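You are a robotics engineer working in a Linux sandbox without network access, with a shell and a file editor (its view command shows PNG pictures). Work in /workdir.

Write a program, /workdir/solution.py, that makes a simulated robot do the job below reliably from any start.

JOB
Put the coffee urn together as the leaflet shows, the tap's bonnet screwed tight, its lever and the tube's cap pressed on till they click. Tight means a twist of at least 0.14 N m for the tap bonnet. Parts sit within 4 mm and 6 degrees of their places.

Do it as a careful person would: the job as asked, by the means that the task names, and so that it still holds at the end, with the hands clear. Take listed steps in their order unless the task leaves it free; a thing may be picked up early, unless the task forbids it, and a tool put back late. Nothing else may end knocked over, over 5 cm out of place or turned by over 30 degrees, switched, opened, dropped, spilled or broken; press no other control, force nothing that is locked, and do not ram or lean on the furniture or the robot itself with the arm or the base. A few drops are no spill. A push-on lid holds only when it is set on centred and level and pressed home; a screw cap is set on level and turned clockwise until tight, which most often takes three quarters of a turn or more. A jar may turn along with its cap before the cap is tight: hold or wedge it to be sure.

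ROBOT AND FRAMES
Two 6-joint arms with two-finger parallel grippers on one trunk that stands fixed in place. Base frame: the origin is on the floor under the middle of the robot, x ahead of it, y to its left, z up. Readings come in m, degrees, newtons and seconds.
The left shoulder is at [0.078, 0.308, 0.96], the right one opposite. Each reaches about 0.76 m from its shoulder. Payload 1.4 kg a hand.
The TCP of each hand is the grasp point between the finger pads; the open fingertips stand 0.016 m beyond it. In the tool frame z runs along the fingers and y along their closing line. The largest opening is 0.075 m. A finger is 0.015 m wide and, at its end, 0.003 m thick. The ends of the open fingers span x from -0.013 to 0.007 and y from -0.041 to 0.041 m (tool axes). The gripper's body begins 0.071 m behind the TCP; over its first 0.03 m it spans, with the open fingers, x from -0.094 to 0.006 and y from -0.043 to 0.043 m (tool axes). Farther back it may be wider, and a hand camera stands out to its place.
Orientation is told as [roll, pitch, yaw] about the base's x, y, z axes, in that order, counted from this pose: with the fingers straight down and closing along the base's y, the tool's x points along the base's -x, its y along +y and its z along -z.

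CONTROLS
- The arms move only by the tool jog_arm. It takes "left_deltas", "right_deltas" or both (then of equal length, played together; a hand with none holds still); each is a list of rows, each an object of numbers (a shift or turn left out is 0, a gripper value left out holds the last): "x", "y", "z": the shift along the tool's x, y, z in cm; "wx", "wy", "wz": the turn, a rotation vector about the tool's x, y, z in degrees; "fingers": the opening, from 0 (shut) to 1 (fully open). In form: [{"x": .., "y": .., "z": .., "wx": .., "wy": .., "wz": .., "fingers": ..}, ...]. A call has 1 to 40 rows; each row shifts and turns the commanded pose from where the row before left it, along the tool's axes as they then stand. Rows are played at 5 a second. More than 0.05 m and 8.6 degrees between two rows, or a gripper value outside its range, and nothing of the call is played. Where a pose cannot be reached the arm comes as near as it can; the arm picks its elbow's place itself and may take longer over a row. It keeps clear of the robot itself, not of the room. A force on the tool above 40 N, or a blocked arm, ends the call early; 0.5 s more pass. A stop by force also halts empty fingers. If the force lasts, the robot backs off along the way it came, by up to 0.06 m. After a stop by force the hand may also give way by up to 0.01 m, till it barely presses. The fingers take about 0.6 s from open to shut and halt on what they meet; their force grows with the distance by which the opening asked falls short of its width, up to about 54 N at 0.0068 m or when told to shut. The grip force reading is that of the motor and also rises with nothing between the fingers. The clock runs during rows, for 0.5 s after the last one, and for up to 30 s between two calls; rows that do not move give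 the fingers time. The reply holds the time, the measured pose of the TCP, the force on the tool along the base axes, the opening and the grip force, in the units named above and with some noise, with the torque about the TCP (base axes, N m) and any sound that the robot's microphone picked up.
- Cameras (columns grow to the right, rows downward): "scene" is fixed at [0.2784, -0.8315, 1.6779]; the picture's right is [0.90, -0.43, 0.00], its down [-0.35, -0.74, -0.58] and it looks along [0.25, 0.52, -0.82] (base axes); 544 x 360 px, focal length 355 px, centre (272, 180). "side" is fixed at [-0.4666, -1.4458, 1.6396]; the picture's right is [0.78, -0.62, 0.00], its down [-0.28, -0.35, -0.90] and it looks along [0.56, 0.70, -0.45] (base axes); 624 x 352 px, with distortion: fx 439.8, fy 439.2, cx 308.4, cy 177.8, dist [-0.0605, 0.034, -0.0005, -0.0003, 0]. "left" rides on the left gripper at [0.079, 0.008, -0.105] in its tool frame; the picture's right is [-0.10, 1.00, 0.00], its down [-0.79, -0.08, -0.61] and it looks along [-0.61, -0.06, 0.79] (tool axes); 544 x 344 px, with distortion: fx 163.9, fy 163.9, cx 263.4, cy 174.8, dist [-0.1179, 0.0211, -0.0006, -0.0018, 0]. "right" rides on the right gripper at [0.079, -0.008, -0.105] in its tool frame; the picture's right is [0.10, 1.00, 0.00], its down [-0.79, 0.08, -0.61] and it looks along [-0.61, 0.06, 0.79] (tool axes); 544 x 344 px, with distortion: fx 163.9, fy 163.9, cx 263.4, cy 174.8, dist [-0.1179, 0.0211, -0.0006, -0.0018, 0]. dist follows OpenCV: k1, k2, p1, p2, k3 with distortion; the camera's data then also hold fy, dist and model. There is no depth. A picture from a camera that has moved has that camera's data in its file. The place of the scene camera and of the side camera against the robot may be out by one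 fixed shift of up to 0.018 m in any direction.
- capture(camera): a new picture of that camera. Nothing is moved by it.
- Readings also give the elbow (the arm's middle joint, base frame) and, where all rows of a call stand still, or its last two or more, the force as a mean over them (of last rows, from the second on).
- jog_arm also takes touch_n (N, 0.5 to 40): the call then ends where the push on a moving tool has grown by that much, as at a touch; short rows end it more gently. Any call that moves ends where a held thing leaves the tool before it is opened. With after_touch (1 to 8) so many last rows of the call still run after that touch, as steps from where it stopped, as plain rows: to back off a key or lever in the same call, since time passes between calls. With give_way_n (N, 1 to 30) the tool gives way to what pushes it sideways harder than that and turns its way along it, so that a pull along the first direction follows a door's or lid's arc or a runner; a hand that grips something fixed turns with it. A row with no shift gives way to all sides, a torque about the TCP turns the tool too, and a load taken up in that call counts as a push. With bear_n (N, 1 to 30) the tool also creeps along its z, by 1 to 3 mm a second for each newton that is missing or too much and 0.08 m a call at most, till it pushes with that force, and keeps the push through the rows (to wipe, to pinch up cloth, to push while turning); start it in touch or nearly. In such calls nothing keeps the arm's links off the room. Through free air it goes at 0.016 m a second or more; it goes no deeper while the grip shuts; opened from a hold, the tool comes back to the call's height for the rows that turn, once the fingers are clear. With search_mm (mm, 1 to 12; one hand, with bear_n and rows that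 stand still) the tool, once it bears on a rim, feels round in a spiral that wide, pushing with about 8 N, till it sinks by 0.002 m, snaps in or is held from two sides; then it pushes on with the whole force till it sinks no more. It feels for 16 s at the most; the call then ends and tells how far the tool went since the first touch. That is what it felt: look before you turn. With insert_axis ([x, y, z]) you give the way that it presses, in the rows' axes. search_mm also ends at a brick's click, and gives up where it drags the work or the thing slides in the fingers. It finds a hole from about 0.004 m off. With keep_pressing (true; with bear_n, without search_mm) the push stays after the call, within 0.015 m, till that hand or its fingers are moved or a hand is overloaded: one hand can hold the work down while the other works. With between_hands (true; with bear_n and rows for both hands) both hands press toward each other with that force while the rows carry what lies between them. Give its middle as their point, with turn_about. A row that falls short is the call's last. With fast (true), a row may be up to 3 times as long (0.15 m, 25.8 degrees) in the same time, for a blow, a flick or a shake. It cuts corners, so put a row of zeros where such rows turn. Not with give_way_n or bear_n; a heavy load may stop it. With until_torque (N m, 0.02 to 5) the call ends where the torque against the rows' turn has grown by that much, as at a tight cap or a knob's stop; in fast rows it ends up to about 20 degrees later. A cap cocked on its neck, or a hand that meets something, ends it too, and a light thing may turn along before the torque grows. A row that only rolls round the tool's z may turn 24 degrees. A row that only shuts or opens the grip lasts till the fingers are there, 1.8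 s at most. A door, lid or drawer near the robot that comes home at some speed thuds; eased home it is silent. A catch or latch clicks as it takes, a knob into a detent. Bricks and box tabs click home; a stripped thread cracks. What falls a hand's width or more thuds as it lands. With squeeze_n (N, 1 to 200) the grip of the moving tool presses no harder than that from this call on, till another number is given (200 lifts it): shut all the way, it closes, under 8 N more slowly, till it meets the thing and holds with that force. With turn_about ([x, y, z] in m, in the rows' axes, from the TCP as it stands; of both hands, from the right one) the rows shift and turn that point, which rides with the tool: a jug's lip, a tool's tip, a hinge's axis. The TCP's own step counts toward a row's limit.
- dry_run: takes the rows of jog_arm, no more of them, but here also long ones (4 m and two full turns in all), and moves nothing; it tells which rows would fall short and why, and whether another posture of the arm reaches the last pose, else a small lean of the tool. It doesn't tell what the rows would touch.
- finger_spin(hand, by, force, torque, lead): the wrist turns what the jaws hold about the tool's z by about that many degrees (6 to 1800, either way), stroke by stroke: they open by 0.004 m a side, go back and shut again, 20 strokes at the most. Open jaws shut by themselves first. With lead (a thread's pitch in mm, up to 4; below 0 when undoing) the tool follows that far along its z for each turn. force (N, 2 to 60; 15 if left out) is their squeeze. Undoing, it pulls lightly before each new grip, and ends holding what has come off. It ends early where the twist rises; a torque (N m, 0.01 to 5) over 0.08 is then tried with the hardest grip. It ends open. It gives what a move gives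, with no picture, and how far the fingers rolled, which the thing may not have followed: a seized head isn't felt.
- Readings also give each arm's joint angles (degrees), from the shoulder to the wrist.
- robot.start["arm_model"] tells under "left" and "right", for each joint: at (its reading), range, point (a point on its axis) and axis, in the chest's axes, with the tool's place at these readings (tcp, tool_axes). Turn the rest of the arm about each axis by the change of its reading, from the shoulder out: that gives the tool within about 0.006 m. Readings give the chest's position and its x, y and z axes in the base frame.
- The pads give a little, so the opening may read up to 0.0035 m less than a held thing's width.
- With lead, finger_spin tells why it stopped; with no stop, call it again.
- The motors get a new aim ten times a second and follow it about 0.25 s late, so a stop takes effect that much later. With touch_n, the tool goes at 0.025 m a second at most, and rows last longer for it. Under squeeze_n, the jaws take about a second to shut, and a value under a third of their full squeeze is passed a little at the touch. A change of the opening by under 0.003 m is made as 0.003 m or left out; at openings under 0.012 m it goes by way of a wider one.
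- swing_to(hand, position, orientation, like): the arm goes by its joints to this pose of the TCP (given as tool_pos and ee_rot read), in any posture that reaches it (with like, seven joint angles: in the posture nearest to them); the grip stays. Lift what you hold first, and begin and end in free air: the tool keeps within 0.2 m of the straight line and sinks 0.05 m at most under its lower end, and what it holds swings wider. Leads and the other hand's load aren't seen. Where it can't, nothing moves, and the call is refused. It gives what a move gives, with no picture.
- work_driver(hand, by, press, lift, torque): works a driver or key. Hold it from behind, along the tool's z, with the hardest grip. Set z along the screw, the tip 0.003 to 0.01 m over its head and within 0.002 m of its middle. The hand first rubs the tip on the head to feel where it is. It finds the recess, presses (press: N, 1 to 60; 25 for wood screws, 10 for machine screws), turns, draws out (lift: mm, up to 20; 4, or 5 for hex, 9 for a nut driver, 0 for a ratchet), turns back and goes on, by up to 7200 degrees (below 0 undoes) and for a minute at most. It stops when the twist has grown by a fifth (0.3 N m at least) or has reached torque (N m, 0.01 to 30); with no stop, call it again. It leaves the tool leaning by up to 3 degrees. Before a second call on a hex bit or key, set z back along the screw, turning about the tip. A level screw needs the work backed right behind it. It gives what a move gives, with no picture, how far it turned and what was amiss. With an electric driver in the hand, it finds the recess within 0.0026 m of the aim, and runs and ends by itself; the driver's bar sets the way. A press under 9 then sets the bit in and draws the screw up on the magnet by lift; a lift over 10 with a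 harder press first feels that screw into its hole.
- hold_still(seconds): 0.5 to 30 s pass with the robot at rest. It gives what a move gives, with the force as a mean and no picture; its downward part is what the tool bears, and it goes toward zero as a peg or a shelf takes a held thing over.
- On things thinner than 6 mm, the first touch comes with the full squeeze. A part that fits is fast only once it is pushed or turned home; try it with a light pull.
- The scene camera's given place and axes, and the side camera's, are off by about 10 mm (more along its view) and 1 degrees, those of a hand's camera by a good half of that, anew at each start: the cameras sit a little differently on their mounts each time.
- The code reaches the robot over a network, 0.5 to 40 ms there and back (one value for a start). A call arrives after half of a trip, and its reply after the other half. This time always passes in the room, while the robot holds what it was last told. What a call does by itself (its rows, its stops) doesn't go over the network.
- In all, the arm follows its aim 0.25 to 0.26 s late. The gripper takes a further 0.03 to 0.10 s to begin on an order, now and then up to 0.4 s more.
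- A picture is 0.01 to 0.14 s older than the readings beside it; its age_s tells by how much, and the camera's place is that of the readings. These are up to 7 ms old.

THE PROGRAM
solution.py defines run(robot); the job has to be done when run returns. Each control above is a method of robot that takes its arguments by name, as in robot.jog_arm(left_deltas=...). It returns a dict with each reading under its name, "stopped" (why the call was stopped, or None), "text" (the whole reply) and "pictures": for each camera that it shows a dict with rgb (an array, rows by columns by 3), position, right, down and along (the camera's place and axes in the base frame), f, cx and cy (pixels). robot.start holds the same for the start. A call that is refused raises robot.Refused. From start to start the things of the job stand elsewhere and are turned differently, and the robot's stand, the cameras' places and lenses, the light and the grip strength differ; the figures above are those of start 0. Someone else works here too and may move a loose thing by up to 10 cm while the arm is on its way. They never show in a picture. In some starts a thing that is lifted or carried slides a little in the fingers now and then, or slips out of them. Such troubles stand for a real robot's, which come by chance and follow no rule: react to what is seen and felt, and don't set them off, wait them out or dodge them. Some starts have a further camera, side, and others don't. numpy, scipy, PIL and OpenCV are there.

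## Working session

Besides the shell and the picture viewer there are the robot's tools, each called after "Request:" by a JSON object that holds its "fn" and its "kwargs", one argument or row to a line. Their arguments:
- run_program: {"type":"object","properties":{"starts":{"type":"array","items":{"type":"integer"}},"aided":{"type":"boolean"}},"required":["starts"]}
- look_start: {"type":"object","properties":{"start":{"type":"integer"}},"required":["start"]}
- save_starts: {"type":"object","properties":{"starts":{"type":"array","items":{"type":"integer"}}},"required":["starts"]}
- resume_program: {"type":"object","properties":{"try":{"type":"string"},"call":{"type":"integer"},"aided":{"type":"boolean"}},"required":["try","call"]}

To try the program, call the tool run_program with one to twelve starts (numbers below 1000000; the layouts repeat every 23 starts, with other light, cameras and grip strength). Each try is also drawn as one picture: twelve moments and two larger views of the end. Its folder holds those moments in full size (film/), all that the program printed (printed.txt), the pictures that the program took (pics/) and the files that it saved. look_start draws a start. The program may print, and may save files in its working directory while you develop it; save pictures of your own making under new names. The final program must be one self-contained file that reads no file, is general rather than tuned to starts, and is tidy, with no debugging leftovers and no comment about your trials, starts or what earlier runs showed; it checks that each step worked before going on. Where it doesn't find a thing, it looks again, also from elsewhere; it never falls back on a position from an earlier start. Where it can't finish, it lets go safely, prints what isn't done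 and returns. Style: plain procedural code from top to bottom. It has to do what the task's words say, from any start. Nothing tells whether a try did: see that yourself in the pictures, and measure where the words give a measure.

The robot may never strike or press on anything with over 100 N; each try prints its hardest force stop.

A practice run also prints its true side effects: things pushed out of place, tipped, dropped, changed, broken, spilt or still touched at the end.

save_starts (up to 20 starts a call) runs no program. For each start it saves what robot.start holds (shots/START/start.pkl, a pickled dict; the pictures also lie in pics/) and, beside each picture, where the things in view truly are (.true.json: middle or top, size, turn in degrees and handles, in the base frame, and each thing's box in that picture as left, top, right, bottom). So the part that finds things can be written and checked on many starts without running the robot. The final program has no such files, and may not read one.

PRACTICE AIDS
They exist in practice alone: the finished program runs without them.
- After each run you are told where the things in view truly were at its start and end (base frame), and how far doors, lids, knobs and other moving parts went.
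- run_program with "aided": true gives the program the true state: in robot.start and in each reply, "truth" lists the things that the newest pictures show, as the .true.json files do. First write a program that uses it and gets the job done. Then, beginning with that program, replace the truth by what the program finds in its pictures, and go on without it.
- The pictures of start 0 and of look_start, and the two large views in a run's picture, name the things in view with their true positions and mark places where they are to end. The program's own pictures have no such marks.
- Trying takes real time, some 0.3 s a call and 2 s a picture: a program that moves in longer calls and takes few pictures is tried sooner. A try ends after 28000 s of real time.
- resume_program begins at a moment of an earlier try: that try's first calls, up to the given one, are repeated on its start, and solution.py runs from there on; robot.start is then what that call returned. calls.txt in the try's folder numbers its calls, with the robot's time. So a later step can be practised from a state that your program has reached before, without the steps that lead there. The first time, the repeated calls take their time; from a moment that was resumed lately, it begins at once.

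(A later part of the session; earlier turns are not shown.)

```bash
cd /workdir; cat src/e_motion.py src/f_survey.py
```

```text
# ---------------------------------------------------------------- keeping clear

def solids_of(poses, more=()):
    """The solids of these things, as the inverses of their poses and their sizes."""
    solids = [(pose @ s["at"], s["size"]) for name, pose in poses.items() for s in SHAPES[name]]
    solids += [(s["at"], s["size"]) for s in more]
    return inverse(np.array([s[0] for s in solids])), np.array([s[1] for s in solids])


def distances(solids, points, most=0.1):
    """From each point to the nearest solid; negative inside."""
    back, size = solids
    flat = points.reshape(-1, 3)
    low, high = flat.min(0), flat.max(0)
    centres = -np.einsum("sji,sj->si", back[:, :3, :3], back[:, :3, 3])
    near = length(centres - np.clip(centres, low, high)) < length(size[:, :3]) + most
    back, size = back[near].astype(np.float32), size[near].astype(np.float32)[..., None]
    x, y, z = (np.abs(back[:, k, :3] @ flat.T.astype(np.float32) + back[:, k, 3:]) for k in range(3))
    r = np.sqrt(x * x + y * y)
    side = np.maximum(np.maximum(x - size[:, 0], y - size[:, 1]), np.maximum(r - size[:, 3], size[:, 4] - r))
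    z -= size[:, 2]
    gap = np.sqrt(np.maximum(side, 0) ** 2 + np.maximum(z, 0) ** 2) + np.minimum(np.maximum(side, z), 0)
    return gap.min(0, initial=most).reshape(points.shape[:-1])


def skin(solid):
    """Points all over a solid."""
    hx, hy, hz, radius, _ = solid["size"]
    around = np.linspace(0, 2 * np.pi, max(6, int(min(radius, 0.1) * 360)), endpoint=False)
    ring = [(radius * np.cos(a), radius * np.sin(a)) for a in around] if radius < 1 else [(i * hx, j * hy) for i in (-1, 1) for j in (-1, 1)]
    levels = np.linspace(-hz, hz, int(hz / 0.012) + 2) if hz > 0.003 else [-hz]
    return carry(solid["at"], np.array([(x, y, z) for x, y in ring for z in levels]))


SKINS = {name: np.concatenate([skin(solid) for solid in SHAPES[name]]) for name in SHAPES}


def placed_things():
    return {name: pose_of(name) for name in SHAPES if name in POSE and name not in HELD.values()}


def arm_balls(hand, q, tool_balls):
    """Centres and radii of the balls of an arm, from the forearm on, at joint angles q."""
    frames = links(hand, q)[1:3] + (true_tool(hand, q),)
    groups = ARM_BALLS[1:] + [tool_balls]
    return np.concatenate([carry(f, g[:, :3]) for f, g in zip(frames, groups)], -2), np.concatenate([g[:, 3] for g in groups])


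def tool_balls(hand, width=None, load=True):
    balls = hand_balls(opening(hand) if width is None else width)
    if load and hand in HELD:
        balls = np.r_[balls, np.pad(carry(POSE[HELD[hand]], SKINS[HELD[hand]]), ((0, 0), (0, 1)))]
    return balls


def arm_solids(hand, q):
    """An arm as a few solids, for the other arm to keep clear of."""
    upper, fore, wrist, tool = links(hand, q)
    return [tube(50, -50, 310, at=upper), tube(45, 0, 285, at=fore @ shift(z=0.06) @ turn("y", 90)), block(65, 38, -38, 80, at=wrist @ shift(0.03)),
            block(52, 60, -170, -45, at=tool @ shift(-0.044)), block(20, 50, -45, 16, at=tool @ shift(-0.012)), block(50, 25, -135, -85, at=tool @ shift(0.055))]


def room(changes=(), arm=None):
    """All that has to be kept clear of: the things (some perhaps elsewhere, or None for away), the table, the trunk and an arm."""
    poses = {name: pose for name, pose in dict(placed_things(), **dict(changes)).items() if pose is not None}
    return solids_of(poses, SURROUNDINGS + (arm_solids(arm, angles(arm)) if arm else []))


def clearance(hand, q, solids, balls):
    """How far the arm stays from the solids and from its own upper arm, for each set of joint angles."""
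    q = np.atleast_2d(q)
    result = np.full(len(q), -1.0)
    ahead = (turn("z", SIDE[hand] * q[:, 0]) @ shift(*-shoulder(hand)) @ links(hand, q)[2])[:, 0, 3]
    usable = np.flatnonzero((slack(q) > 0) & (ahead > 0.08))
    for part in np.array_split(usable, len(usable) // 40 + 1) if len(usable) else ():
        centres, radii = arm_balls(hand, q[part], balls)
        result[part] = (distances(solids, centres) - radii).min(1)
        own = carry(inverse(links(hand, q[part])[0]), centres[:, 9:])
        own[..., 2] -= np.clip(own[..., 2], -0.05, UPPER_ARM)
        result[part] = np.minimum(result[part], (length(own) - radii[9:]).min(1) - 0.06)
    return result


def between(a, b, step=1.5):
    return np.linspace(a, b, int(np.abs(b - a).max() / step) + 2)


def route(hand, start, goal, solids, balls, margin):
    """Waypoints in joint space from start to goal that keep the margin, or None (two trees grown toward each other)."""
    at_ends = clearance(hand, np.array([start, goal]), solids, balls)

    def free_share(a, b):
        line = between(a, b)
        need = np.minimum(margin, np.min([gap - 0.002 + 0.0006 * np.abs(line - end).max(1) for gap, end in zip(at_ends, (start, goal))], 0))
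        for k in range(0, len(line), 20):
            bad = np.flatnonzero(clearance(hand, line[k:k + 20], solids, balls) < need[k:k + 20])
            if len(bad):
                return max(0, k + bad[0] - 2) / (len(line) - 1)
        return 1.0

    def grow(tree, toward):
        nearest = int(np.argmin([length(node - toward) for node, _ in tree]))
        share = free_share(tree[nearest][0], toward)
        if share > 0:
            tree.append((tree[nearest][0] + share * (toward - tree[nearest][0]), nearest))
        return share

    def branch(tree):
        nodes, k = [], len(tree) - 1
        while k is not None:
            nodes.append(tree[k][0])
            k = tree[k][1]
        return nodes

    trees = [[(start, None)], [(goal, None)]]
    if grow(trees[0], goal) == 1:
        return [goal]
    for attempt in range(600):
        mine, theirs = trees[attempt % 2], trees[1 - attempt % 2]
        near = start + RANDOM.uniform() * (goal - start) if attempt % 4 < 2 else mine[RANDOM.integers(len(mine))][0]
        sample = np.clip(near + RANDOM.normal([0, -8, -4, 0, 0, 0], [12, 16, 16, 16, 10, 14]) * (1 + attempt / 200), LOW + 3, HIGH - 3)
        if grow(mine, sample) > 0 and grow(theirs, mine[-1][0]) == 1:
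            break
    else:
        return None
    path = branch(trees[0])[::-1] + branch(trees[1])[1:]
    for _ in range(25):
        i, j = np.sort(RANDOM.uniform(0, len(path) - 1, 2))
        a, b = (path[int(k)] + k % 1 * (path[int(k) + 1] - path[int(k)]) for k in (i, j))
        if int(i) < int(j) and free_share(a, b) == 1:
            path = path[:int(i) + 1] + [a, b] + path[int(j) + 1:]
    kept = [start]
    for node, after in zip(path[1:], path[2:]):
        if free_share(kept[-1], after) < 1:
            kept.append(node)
    return kept[1:] + [goal]


# ---------------------------------------------------------------- moving

def rows_along(poses):
    steps = []
    for a, b in zip(poses, poses[1:]):
        way = apart(a, b)
        count = int(max(length(way[:3]) / 0.048, np.degrees(length(way[3:])) / 8.4)) + 1
        steps += [apart(a @ nudge(way * k / count), a @ nudge(way * (k + 1) / count)) for k in range(count)]
    return [dict(zip(("x", "y", "z", "wx", "wy", "wz"), map(float, np.r_[100 * s[:3], np.degrees(s[3:])]))) for s in steps]


def jog(hand, rows, **options):
    """Play the rows; the reply of the last call."""
    for k in range(0, len(rows), 40):
        reply = call("jog_arm", **{f"{hand}_deltas": rows[k:k + 40]}, **options)
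        if reply["stopped"]:
            break
    return reply


def follow(hand, waypoints, pace=1.0):
    """Go through waypoints in joint space, starting and ending gently."""
    q = np.concatenate([between(a, b, 0.25) for a, b in zip([angles(hand)] + waypoints, waypoints)])
    tools = links(hand, q)[3]
    moved = np.diff(tools, axis=0)
    cost = np.maximum(length(moved[:, :3, 3]) / 0.04, np.linalg.norm(moved[:, :3, :3], axis=(1, 2)) / 0.185) / pace
    cost = np.r_[0, np.cumsum(cost)]
    marks = np.r_[0, np.linspace(0.4, cost[-1] - 0.4, int(cost[-1]) + 2), cost[-1]] if cost[-1] > 1 else np.array([0, 0.5, 1]) * cost[-1]
    q = np.stack([np.interp(marks, cost, column) for column in q.T], 1)
    return jog(hand, rows_along(links(hand, q)[3]) + [{}])


def travel(hand, goal, margin=0.02):
    """Take the arm round everything to these joint angles."""
    solids, balls = room(arm=OTHER[hand]), tool_balls(hand)
    if clearance(hand, goal, solids, balls)[0] < 0:
        raise Trouble(f"the {hand} arm has no room where it is to go")
    for _ in range(3):
        if np.abs(angles(hand) - goal).max() < 1.5:
            return
        path = route(hand, angles(hand), goal, solids, balls, margin) or route(hand, angles(hand), goal, solids, balls, margin / 2)
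        if path is None:
            raise Trouble(f"the {hand} arm finds no free way")
        reply = follow(hand, path, 0.7 if hand in HELD else 1.0)
        if reply["stopped"]:
            raise Trouble(f"the {hand} arm was stopped: {reply['stopped']}")


def slide(hand, goal, step=0.02, degrees=5, rest=1, **options):
    """Take the true tool straight to a pose."""
    start, way = tool_pose(hand), apart(tool_pose(hand), goal)
    count = int(max(length(way[:3]) / step, np.degrees(length(way[3:])) / degrees)) + 1
    poses = [as_read(hand, start @ nudge(way * k / count)) for k in range(1, count + 1)]
    return jog(hand, rows_along([read_tool(hand)] + poses) + [{}] * rest, **options)


def glide(hand, goal, step=0.02):
    """Slide through what should be free air."""
    reply = slide(hand, goal, step)
    if reply["stopped"]:
        raise Trouble(f"the {hand} hand was stopped: {reply['stopped']}")


def lower(hand, goal):
    """Take the tool gently down to a pose, or as far as it goes."""
    left = np.inf
    for _ in range(4):
        slide(hand, goal, 0.004, touch_n=6)
        before, left = left, (tool_pose(hand) - goal)[2, 3]
        if left < 0.0015 or before - left < 0.001:
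            break


def pushing(hand, q, force):
    """The pose to order so that the soft arm, standing at q, pushes with this force (base axes)."""
    tips = links(hand, q + 0.01 * np.eye(7, 6))[3][:, :3] @ [0, 0, 0.01, 1]
    torques = (tips[:6] - tips[6]) @ force / np.radians(0.01)
    return links(hand, np.clip(q + np.degrees(torques / STIFFNESS), LOW, HIGH))[3]


def tow(hand, tools, lift):
    """Take the tool through these poses against a steady load, lifting with this force. Make up for how far it trails,
    and ease off at the end."""
    ordered = pushing(hand, angles(hand), lift * UP)
    if jog(hand, rows_along([read_tool(hand), ordered]) + [{}])["stopped"]:
        return
    for part in np.array_split(tools, 3) + [tools[-1:]]:
        poses = [read_tool(hand)] + [as_read(hand, tool) for tool in part]
        ordered = ordered @ inverse(poses[0]) @ poses[-1]
        if jog(hand, rows_along(poses) + [{}])["stopped"]:
            return
    jog(hand, rows_along([ordered, read_tool(hand)]) + [{}])


def set_fingers(hand, width, **options):
    return jog(hand, [{"fingers": float(np.clip(width / OPEN, 0, 1))}], **options)


# ---------------------------------------------------------------- looking round

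def station(hand, outward):
    """Joint angles high above all things, from which the hand's camera looks down over the table."""
    tool = shift(*shoulder(hand)) @ turn("z", SIDE[hand] * outward) @ shift(0.29, 0, 0.15) @ pointing(0, 24)
    return joints_for(hand, tool)


def park(hand, outward):
    """Go to this station, or to the nearest one that has room for the hand's load."""
    q = station(hand, outward + np.array([0, 15, -15, 30, -30, 45, -45, 60, 75]))
    travel(hand, q[np.argmax(np.minimum(clearance(hand, q, room(arm=OTHER[hand]), tool_balls(hand)), 0.03))])


def look_round(outward_angles):
    """Pictures from both hands, each at these stations."""
    pictures = []
    for hand in SIDE:
        if hand not in HELD:
            set_fingers(hand, 0.014)
        park(hand, outward_angles[-1])
    for hand in SIDE:
        for outward in outward_angles:
            park(hand, outward)
            pictures.append(photograph(hand))
    return pictures


def viewpoints(hand, point, distance):
    """Joint angles, clear of everything, from which the hand's camera sees the point from this far; and the camera's places."""
    tools = pointing(np.arange(0.0, 360, 15), np.arange(-10.0, 61, 10)[:, None]).reshape(-1, 4, 4)
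    camera = POSE[f"{hand} camera"]
    tools[:, :3, 3] = point - carry(tools @ camera, distance * unit(np.array([[0, -0.45, 1]])))[:, 0]
    q, eyes, solids = aim(hand, tools), (tools @ camera)[:, :3, 3], room(arm=OTHER[hand])
    usable = (slack(q) > 3) & (eyes[:, 2] > point[2] + 0.2 * distance) & ~hidden(solids, point + 0.02 * UP, eyes)
    usable[usable] = clearance(hand, q[usable], solids, tool_balls(hand)) > 0.03
    return q[usable], eyes[usable]


def look_about(point):
    """Pictures of a place from near by, from several sides."""
    pictures, taken = [], np.array([[0.0, 0.0, 9.0]])
    for hand in [hand for hand in SIDE if hand not in HELD]:
        park(OTHER[hand], 45)
        q, eyes = viewpoints(hand, point, 0.3)
        for _ in range(min(2, len(q))):
            k = np.argmax(np.minimum(length(eyes[:, None] - taken).min(1), 0.2) + 0.5 * eyes[:, 2] - length(q - angles(hand)) / 2000)
            travel(hand, q[k], 0.03)
            pictures.append(photograph(hand))
            taken = np.r_[taken, eyes[k:k + 1]]
    return pictures


def placed(solids, pose):
    return [dict(solid, at=pose @ solid["at"]) for solid in solids]


def nearest_first(pictures, name):
    def distance(picture):
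        recall(picture)
        return length(relative(picture["camera"], name)[0][:3, 3])
    return sorted(pictures, key=distance)


def choose(name, candidates, covariance, pictures, solids):
    """The candidate pose that fits best in the pictures nearest to it, if it fits well."""
    merits, before = [], (POSE.get(name), ON.get(name), NOW["doubt"].copy())
    for pose in candidates:
        believe(name, pose, covariance)
        shares = []
        for picture in nearest_first(pictures, name):
            recall(picture)
            found = trial(picture, name, solids) if len(shares) < 4 else None
            shares += [found["share"]] if found else []
        merits.append((sum(shares) + 0.3) / (len(shares) + 0.6))
    POSE[name], ON[name], NOW["doubt"] = before
    if POSE[name] is None:
        del POSE[name], ON[name]
    return candidates[int(np.argmax(merits))] if max(merits, default=0) > 0.68 - 0.02 * NOW["setbacks"] else None


def confirm(name, pictures, solids=None):
    for picture in nearest_first(pictures, name):
        recall(picture)
        observe(picture, name, solids)


def urn_yaw(pictures):
    """By how much the urn has to be turned for its tap and handles to agree best with the pictures."""
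    yaws, merit = np.arange(0.0, 360, 3), np.zeros(120)
    samples = edge_samples(SHAPES[URN][len(URN_BODY):], 0.007)
    for picture in pictures:
        recall(picture)
        poses = relative(picture["camera"], URN)[0] @ turn("z", yaws)
        scores, shows, _ = edge_scores(picture, samples, poses, 2)
        for k in np.flatnonzero(shows.any(1)):
            merit[k] += ((scores[k] - 0.15) * shows[k] * unhidden(picture, URN, samples, poses[k])).sum()
    return yaws[merit.argmax()]


def loaded_board():
    return SHAPES[BOARD] + [solid for name, pose in ON_BOARD.items() if ON.get(name, BOARD) == BOARD for solid in placed(SHAPES[name], pose)]


# How a thing is sought: the grid's step, how far two pictures may differ about its place (m), and the turns to try.
SEARCH = {URN: (0.012, 0.036, [0.0]), SPREADER: (0.008, 0.016, [0.0]), LID: (0.008, 0.016, [0.0]), BASKET: (0.006, 0.012, [0.0]),
          LEAFLET: (0.025, 0.0, np.arange(-150.0, 20, 7)), BOARD: (0.014, 0.014, np.arange(0.0, 360, 10)), STEM: (0.006, 0.006, [0.0]),
          CAP: (0.005, 0.005, [0.0]), BONNET: (0.005, 0.005, [0.0]), GLASS: (0.004, 0.004, [0.0]),
          LEVER: (0.006, 0.006, np.arange(0.0, 180, 30)), PLUNGER: (0.004, 0.004, [0.0]), SPRING: (0.004, 0.004, [0.0])}


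def find(name, pictures):
    step, blur, yaws = SEARCH[name]
    solids = {URN: URN_BODY, BOARD: loaded_board()}.get(name, SHAPES[name])
    candidates = seek(name, pictures, URN_BODY[2:] if name == URN else solids, step, yaws, blur)
    if name in POSE:
        candidates.append(upright(pose_of(name)))
    if name in ON_BOARD and sure(BOARD):
        candidates.append(pose_of(BOARD) @ ON_BOARD[name])
    if name in SEATS and name in POSE and sure(URN) and off_seat(name)[0] < 20:
        candidates.append(pose_of(URN) @ SEATS[name][0] @ shift(z=(name in FASTENED) * SEATS[name][2] / 1000))
    covariance = doubt(1000 * (blur + step / 2), 0.3, 0.1, (yaws[1] - yaws[0]) * 0.6 if len(yaws) > 1 else 0)
    pose = choose(name, candidates, covariance, pictures, solids)
    if pose is not None:
        believe(name, pose, covariance)
        confirm(name, pictures, solids)
        if name == URN:
            believe(URN, POSE[URN] @ turn("z", urn_yaw(pictures)), doubt(5, 0.3, 0.1, 4))
            confirm(URN, pictures)
        if name == BOARD:
            for part in [part for part in ON_BOARD if part not in ON]:
                believe(part, ON_BOARD[part], doubt(0.7, 0.3, 0.5, 2 * (part == LEVER)), BOARD)
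        ASTRAY.discard(name)
    take_readings(NOW["reading"])


def search(pictures=(), doubted=()):
    """Find what is astray, the large things first: they also show how the cameras truly look. Look again from elsewhere
    if need be. A thing that is only doubted stays where it was unless it is found at another place."""
    pictures = list(pictures)
    ASTRAY.update(doubted)
    for stations in ([-40, 0, 45], [-20, 20, 70], [-50, -10, 35]):
        if ASTRAY:
            pictures += look_round(stations) + [photograph("scene")]
            for name in [name for name in SEARCH if name in ASTRAY]:
                if name in GRIPS and name in POSE and name not in doubted:
                    pictures += look_about(pose_of(name)[:3, 3] + 0.02 * UP)
                find(name, pictures)
            ASTRAY.difference_update(doubted)
    ASTRAY.discard(LEAFLET)


def survey():
    pictures = [prepare(hand, NOW["robot"].start["pictures"][hand]) for hand in SIDE]
    for picture, hand in zip(pictures, SIDE):
        observe(picture, hand)
        mask_the_hand(picture)
    ASTRAY.update(name for name in SEARCH if name not in ON_BOARD)
    search(pictures)


def note_the_table():
    """The table is known to be there between the things that stand on it."""
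    points = np.concatenate([carry(pose, SKINS[name]) for name, pose in placed_things().items()])
    NOW["table"] = ConvexHull(points[points[:, 2] < TABLE + 0.03, :2]).equations


def on_table(points):
    """How far within the table's known part the points lie."""
    return -(points[..., :2] @ NOW["table"][:, :2].T + NOW["table"][:, 2]).max(-1)


def slipping(name, down, across, degrees):
    """The covariance of a thing that may slide (mm) and swivel between the pads."""
    gravity = np.r_[pose_of(ON[name])[2, :3] * [1, 0, 1], 0, 0, 0] * down / 1000
    to_thing = adjoint(inverse(POSE[name]) @ shift(z=GRIPS[name][2] / 1000))
    return to_thing @ (np.diag([across / 1000, 0, across / 1000, 0, np.radians(degrees), 0]) ** 2 + np.outer(gravity, gravity)) @ to_thing.T


def watch_load(picture, name):
    """Follow a thing between the pads. It may have slid down, and perhaps swivelled, which only the long things show well."""
    add_doubt(name, doubt(0.1, 0.1, 0.1, 0) + slipping(name, 0.2, 0.1, 0.4))
    below = {LEVER: -1, BONNET: 0.4, CAP: 0.4, BASKET: 0.6, SPREADER: 0.6, LID: 0.6}.get(name, 0.85)
    moves = [(slipping(name, 5, 0.3, 0.7), 0.85), (slipping(name, 5, 0.5, 4), below), (slipping(name, 5, 2, 12), below)]
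    return np.nan if name == SPRING else observe(picture, name, IN_HAND.get(name), moves)


def look(hand, *first):
    """Take a picture with the hand's camera and correct the filter by all that it shows, these things first.
    Gives for each thing the share of its edges that agree."""
    picture, shares = photograph(hand), {}
    in_sight = [name for name in SHAPES if sure(name) and name != LEAFLET and (ON[name] != URN or name in (BONNET, LEVER, GLASS, CAP))]
    for name in dict.fromkeys(list(first) + in_sight):
        solids = UP_CLOSE.get(name) if length(relative(hand, name)[0][:3, 3]) < 0.2 else None
        moves = [(doubt(3, 0, 0, 2) if name == URN else doubt(8, 0, 0, 0), 0.85)] * (name in first and ON[name] is None)
        shares[name] = watch_load(picture, name) if ON[name] in SIDE else observe(picture, name, solids, moves)
    return shares


def lose(name):
    ASTRAY.add(name)
    raise Trouble(f"the {name} is not where it was")


def expect(hand, name):
    """Less is asked of the urn: it mirrors what is round it."""
    if not look(hand, name)[name] >= (0.75 * SEEN if name == URN else SEEN):
        lose(name)


def sight(hand, name, point, toward, enough):
    """Make sure of a thing by a look or two at this point of it, on the way toward these joint angles. False if it is not there."""
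    (q, eyes), shares = viewpoints(hand, point, 0.28), []
    while len(q) and len(shares) < 2 and not any(share >= enough for share in shares):
        k = np.argmin(length(q - toward))
        travel(hand, q[k])
        shares.append(look(hand, name)[name])
        q, eyes = (v[length(eyes - eyes[k]) > 0.1] for v in (q, eyes))
    return not (shares and all(share < enough for share in shares))


def take_stock():
    """Go up and look over the table; seek anew what is not where it was."""
    for hand in SIDE:
        park(hand, 0)
    left, right = look("left"), look("right")
    doubted = {name for name in left if ON[name] is None and np.fmax(left[name], right[name]) < SEEN}
    search(doubted=doubted | {ON[name] for name in ASTRAY if ON.get(name) == BOARD})
    if not sure(URN):
        raise Trouble("the urn is not found")
    if "table" not in NOW:
        note_the_table()
```

```bash
cd /workdir; cat src/i_urn.py src/j_main.py src/d_vision2.py
```

```text
# ---------------------------------------------------------------- bringing the urn within reach
#
# Held by its tap or a handle, the urn slides like a trailer: it rolls toward the hand and turns about a point beyond its axis.

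# The places to hold it by: where, the width there (m), the hand's headings and its pitches.
URN_GRIPS = [(TAP @ shift(z=0.098), 0.0306, range(135, 226, 15), range(20, 71, 10))] + [
    (shift(0, 0.122 * side, 0.2158) @ turn("x", -side * lean), 0.012, (0, 180), range(-20, 61, 20)) for side in (-1, 1) for lean in (20, 45, 70)]
URN_BULK = np.array([(0, 0, 20, 95), (125, 0, 80, 15), (165, 0, 70, 25), (0, -110, 215, 35), (0, 110, 215, 35)]) / 1000
WORK_ROOM = np.array([(0, 0, 20, 105), (165, 0, 50, 50), (190, 0, 150, 75), (0, -110, 215, 45), (0, 110, 215, 45)]) / 1000
HAND_BULK = np.array([(-5, 0, -25, 25), (-50, 0, -88, 52), (-44, 0, -150, 40), (75, 0, -110, 30)]) / 1000
# How far from the shoulder a part's seat may lie for easy work, and how far round the urn (degrees).
HANDY = {PLUNGER: (0.55, 85), SPRING: (0.55, 85), BONNET: (0.53, 72), LEVER: (0.55, 85), GLASS: (0.6, 110), CAP: (0.56, 110),
         STEM: (0.58, 180), BASKET: (0.57, 180), SPREADER: (0.56, 180), LID: (0.6, 180)}


def urn_holds():
    """The holds that keep the hand clear of the urn itself, with the pose of the point that it turns about, and the width."""
    own, result = solids_of({name: pose_of(name) for name in POSE if name == URN or ON.get(name) == URN}), []
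    for place, width, headings, pitches in URN_GRIPS:
        balls, pivot = hand_balls(width + 0.016), turn("z", bearing(place[:2, 3])) @ shift(-0.08 ** 2 / length(place[:2, 3]))
        holds = place @ pointing(*np.reshape(np.meshgrid(headings, pitches), (2, -1))) @ shift(0.002, 0, -0.004)
        gaps = (distances(own, carry(pose_of(URN) @ holds, balls[:, :3])) - balls[:, 3]).min(1)
        result += [(hold, pivot, width) for hold in holds[gaps > 0.004]]
    return map(np.array, zip(*result))


def awkwardness(poses, parts, fussy):
    """What it costs, counted in strokes, to fit these parts with the urn at each pose; the first part may be fussy."""
    total = 100 * np.maximum(0.09 - on_table(poses[:, :3, 3]), 0)
    for name in [name for name in parts if name in POSE]:
        seats, costs = (poses @ SEATS[name][0])[:, :2, 3], []
        far, round_ = HANDY[name] - fussy * (name == parts[0]) * np.array([0.025, 18])
        fetch = {hand: length(pose_of(name)[:2, 3] - shoulder(hand)[:2]) for hand in SIDE}
        for hand in SIDE:
            reach = length(seats - shoulder(hand)[:2])
            behind = np.abs(wrap(bearing(seats - poses[:, :2, 3]) - bearing(shoulder(hand) - poses[:, :3, 3]))) - round_
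            handed = fetch[hand] > max(0.64, min(fetch.values()))
            costs.append((np.maximum(np.abs(reach - far + 0.13) - 0.13, 0) / 0.025) ** 2 + (np.maximum(behind, 0) / 15) ** 2
                         + handed * (20 if name in ON_BOARD else 2))
        total = total + np.min(costs, 0)
    return total


def plan_strokes(parts, fussy, stuck):
    """The cheapest of many random series of strokes: for each the hand, the hold, its width and the urn's poses; and the things in their way."""
    holds, pivots, widths = urn_holds()
    things = [name for name in placed_things() if name != URN and ON[name] != URN]
    prices = np.array([2.0 if name in GRIPS and ON[name] is None and name not in stuck else 50.0 for name in things])

    def gaps(poses, balls):
        points = carry(poses, balls[:, :3])
        return np.stack([(distances(solids_of({name: pose_of(name)}), points, 0.17) - balls[:, 3]).min(-1) for name in things], -1)

    start, count, steps = pose_of(URN)[None], 30000, 8
    ends, costs, blocked, series = start, np.zeros(1), np.zeros((1, len(things)), bool), [[]]
    best = awkwardness(start, parts, fussy)[0], [], blocked[0]
    for _ in range(3):
        before, k, hands = RANDOM.integers(len(ends), size=count), RANDOM.integers(len(holds), size=count), RANDOM.choice(list(SIDE), count)
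        turns = np.linspace(*RANDOM.normal(0, 9, (2, count)), steps, axis=1)
        pulls, yaws = RANDOM.uniform(0, 0.03, (count, 1)), np.cumsum(turns, 1)
        x, y = (np.cumsum(pulls * f(np.radians(yaws - turns / 2)), 1) for f in (np.cos, np.sin))
        paths = (ends[before] @ pivots[k])[:, None] @ standing(*np.pad([x, y, yaws], ((0, 0), (0, 0), (1, 0))), 0) @ inverse(pivots[k])[:, None]
        tools, able = paths @ holds[k, None], np.zeros((count, steps + 1), bool)
        for hand in SIDE:
            able[hands == hand] = slack(aim(hand, tools[hands == hand])) > 8
            able[hands == hand, 0] &= slack(aim(hand, backed(tools[hands == hand, 0], 0.045))) > 5
        keep = able.all(1)
        if not keep.any():
            break
        before, k, hands, paths, tools = before[keep], k[keep], hands[keep], paths[keep], tools[keep]
        swept, pulled = gaps(paths[:, 1:], URN_BULK), np.cumsum(length(np.diff(tools[..., :3, 3], axis=1)), 1)
        blocked = blocked[before] | (swept < 0.012).any(1) | (gaps(tools, HAND_BULK) < 0.012).any(1)
        risk = (np.maximum(0.015 + 0.25 * pulled[..., None] - swept, 0) * ~(blocked & (prices < 50))[:, None]).max((1, 2))
        costs = costs[before] + 1 + pulled[:, -1] + (risk / 0.02) ** 2
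        series = [series[b] + [(hand, holds[i], widths[i], path)] for b, hand, i, path in zip(before, hands, k, paths)]
        at_last = blocked | (gaps(paths[:, -1], WORK_ROOM) < 0.012)
        totals = costs + at_last @ prices + awkwardness(paths[:, -1], parts, fussy)
        if totals.min() < best[0]:
            best = totals.min(), series[totals.argmin()], at_last[totals.argmin()]
        keep = np.argsort(totals + 50 * (costs + blocked @ prices + 1 > best[0]))[:300]
        ends, costs, blocked, series = paths[keep, -1], costs[keep], blocked[keep], [series[i] for i in keep]
    return best[1], [name for name, hit in zip(things, best[2]) if hit]


def haul(hand, hold, width, path):
    """Slide the urn through these poses. Held high up, it is lifted a little, or it would tip before it slides."""
    path = inverse(pose_of(URN)) @ path
    approach(hand, URN, hold, width + 0.016)
    set_fingers(hand, 0, squeeze_n=50)
    if abs(opening(hand) - width) < 0.005:
        start, tool = pose_of(URN), tool_pose(hand)
        path = [a @ nudge(share * apart(a, b)) for a, b in zip(path, path[1:]) for share in (1 / 3, 2 / 3, 1)]
        tow(hand, start @ np.array(path) @ inverse(start) @ tool, 9 if hold[2, 3] > 0.15 else 2)
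        POSE[URN] = upright(tool_pose(hand) @ inverse(tool) @ start)
    ASTRAY.add(URN)
    set_fingers(hand, width + 0.016)
    slide(hand, backed(tool_pose(hand), 0.06))
    take_stock()


def bring_urn_near(parts, fussy=0):
    """Slide and turn the urn till the hands can fit these parts, and first move what is in its way."""
    stuck = []
    for _ in range(12):
        strokes, in_the_way = plan_strokes(parts, fussy, stuck)
        if not strokes:
            return
        if in_the_way:
            balls = [(path, URN_BULK) for _, _, _, path in strokes] + [(path @ hold, HAND_BULK) for _, hold, _, path in strokes]
            balls += [(strokes[-1][3][-1:], WORK_ROOM)]
            balls = [np.r_[point, ball[3]] for poses, group in balls for points in carry(poses, group[:, :3]) for point, ball in zip(points, group)]
            if in_the_way[0] not in GRIPS or not sure(in_the_way[0]) or not set_aside(in_the_way[0], keep_off=balls):
                stuck.append(in_the_way[0])
        else:
            haul(*strokes[0])


# ---------------------------------------------------------------- the job

def parts_left():
    return [name for name in SEATS if ON.get(name) != URN]


def fetch(name):
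    """Take a part so that it can be put in. If no hand can do both, first move the part or the urn."""
    fussy = 0
    for _ in range(9):
        if not sure(name):
            raise Trouble(f"the {name} is not found")
        options = {hand: best_hold(hand, name) for hand in SIDE}
        both, taker, putter = (max(SIDE, key=lambda hand: options[hand][key]) for key in ("both", "taking", "putting"))
        if options[both]["both"] > 0.3:
            return take(both, name, options[both]["hold"])
        if name == LID and options[taker]["taking"] < 0.5 and stroke_lid_near():
            continue
        if options[putter]["putting"] < 0.5 or not set_aside(name, [putter]):
            fussy = min(fussy + 1, 3)
            bring_urn_near(parts_left(), fussy)
    raise Trouble(f"the {name} cannot be taken so that it goes in")


def put_away(hand):
    """The sight tube is too slender to stand anywhere but in its hole in the board."""
    name = HELD[hand]
    set_down(hand, [pose_of(BOARD) @ ON_BOARD[name]] if name == GLASS else free_spots(name, [hand]))


def next_step():
    """Go on from whatever state the work is in, till the next part is in."""
    name = parts_left()[0]
    for hand in list(HELD):
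        check_hold(hand)
    take_stock()
    if name not in FASTENED and sure(name) and ON[name] is None and length(off_seat(name)) < 4:
        return hand_over(name, URN)
    for hand in list(HELD):
        if HELD[hand] != name or not NOW["urn is near"]:
            put_away(hand)
    if not NOW["urn is near"]:
        bring_urn_near(parts_left())
        NOW["urn is near"] = True
    if not HELD:
        fetch(name)
    if not put_in(ON[name]):
        if name != GLASS:
            put_away(ON[name])
        raise Trouble(f"the {name} did not go in")


def attempt(step, *arguments):
    """False if the step ends in trouble."""
    try:
        step(*arguments)
    except (Trouble, ValueError) as trouble:
        print("Setback:", trouble)
        return False
    return True


def run(robot):
    begin(robot)
    NOW.update({"urn is near": False, "setbacks": 0})
    attempt(survey)
    while parts_left() and NOW["setbacks"] < 8:
        NOW["setbacks"] = 0 if attempt(next_step) else NOW["setbacks"] + 1
    for hand in list(HELD):
        attempt(put_away, hand)
    for hand in SIDE:
        attempt(park, hand, 45)
    print(f"Not done: the urn still lacks the {', '.join(parts_left())}." if parts_left() else "The urn is put together.")


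# ---------------------------------------------------------------- finding and following the things

SEEN, ABSENT = 0.55, 0.33   # shares of a thing's edges that agree with a picture


def recall(picture):
    """Let the filter's arms stand as they did when the picture was taken."""
    for hand in SIDE:
        set_angles(hand, picture["angles"][hand])


def trial(picture, name, solids=None, move=0.0):
    """Fit a thing where the filter expects it; it may also have made a move of this covariance."""
    expected, matrix = relative(picture["camera"], name)
    return fit(picture, name, expected, matrix @ NOW["doubt"] @ matrix.T + move, solids)


def observe(picture, name, solids=None, moves=()):
    """Correct the filter by a thing in a picture. Gives the share of its edges that agree, and nan if it is out of sight.
    Each move is a covariance and the merit below which it is tried; the thing has made it if that fits much better."""
    def merit(fitted):
        return fitted["share"] - 0.012 * fitted["surprise"]

    found, made = trial(picture, name, solids), None
    if found is None:
        return np.nan
    for move, below in moves:
        other = trial(picture, name, solids, move) if merit(found) < below else None
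        if other and other["count"] > 0.7 * found["count"] and merit(other) > max(0.58, merit(found) + 0.08):
            found, made = other, move
    if found["share"] < SEEN or found["surprise"] > 25:
        return min(found["share"], 0.9 * SEEN)
    if made is not None:
        add_doubt(name, made)
    weight = np.linalg.solve(found["weight"] @ doubt(0.2, 0.2, 0.1, 0.1) + np.eye(6), found["weight"])
    correct(picture["camera"], name, found["pose"], weight, found["ahead"])
    return found["share"]


def unexplained(picture, name):
    """The picture with the arms and all other known things blanked out."""
    clear, back = picture["clear"].copy(), inverse(pose_of(picture["camera"]))
    solids = [(pose_of(other), solid) for other in SHAPES if sure(other) and other != name for solid in SHAPES[other]]
    solids += [(np.eye(4), solid) for hand in SIDE if ON[picture["camera"]] != hand for solid in arm_solids(hand, angles(hand))]
    for pose, solid in solids:
        blank(picture, clear, carry(back @ pose, skin(solid)), 1)
    return dict(picture, clear=clear)


def likeness(picture, solids, poses, step):
    """For each pose in the room: the share of the edges that agree with the picture, and the share that is in view."""
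    seen, result = (inverse(pose_of(picture["camera"])) @ poses).astype(np.float32), np.zeros((2, len(poses)))
    samples = edge_samples(solids, 0.006)
    middle = carry(seen, samples["place"].mean(0)[None])[:, 0]
    chosen = np.flatnonzero(colours(np.ones_like(picture["clear"]), project(picture, middle)) > 0)
    for count, share in ((14, 1.0), (70, 0.08)):
        few = {key: value[np.linspace(0, len(value) - 1, count).astype(int)] for key, value in samples.items()}
        chosen = chosen[np.argsort(-result[0, chosen])[:int(share * len(chosen)) + 300]]
        result[0] = 0
        for part in np.array_split(chosen, len(chosen) // 2000 + 1) if len(chosen) else ():
            reach = np.clip(0.7 * step * picture["f"] / length(middle[part]), 1.6, 5)[:, None, None]
            scores, shows, faces = edge_scores(picture, few, seen[part], reach)
            result[:, part] = np.array([(scores * shows).sum(1), shows.sum(1)]) / (faces.sum(1) + 1)
    return result


def seek(name, pictures, solids, step, yaws=(0.0,), blur=0.012, height=TABLE):
    """The few poses in reach at which the solids, standing upright, agree best with the pictures."""
    grid = np.stack(np.meshgrid(np.arange(-0.1, 1.0, step), np.arange(-1.05, 1.05, step), yaws, indexing="ij"), -1)
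    near = np.min([length(grid[..., :2] - shoulder(hand)[:2]) for hand in SIDE], 0)
    free = (near > 0.15) & (near < (0.95 if name == LEAFLET else 0.85))
    poses = standing(*grid[free].T, height)
    agree, view, sharp = np.zeros((3,) + free.shape)
    for picture in pictures:
        recall(picture)
        maps = np.zeros((2,) + free.shape)
        maps[:, free] = likeness(unexplained(picture, name), solids, poses, step)
        size = 2 * int(round(blur / step)) + 1
        agree, view, sharp = agree + maximum_filter(maps[0], (size, size, 1)), view + maps[1], sharp + maps[0]
    merit = ((0.8 * agree + 0.2 * sharp) / (view + 1.5))[free]
    best, least = [], max(0.2, 0.7 * merit.max())
    while merit.max() > least and len(best) < 4:
        best.append(poses[merit.argmax()])
        merit[length(poses[:, :2, 3] - best[-1][:2, 3]) < 0.04] = 0
    return best
```

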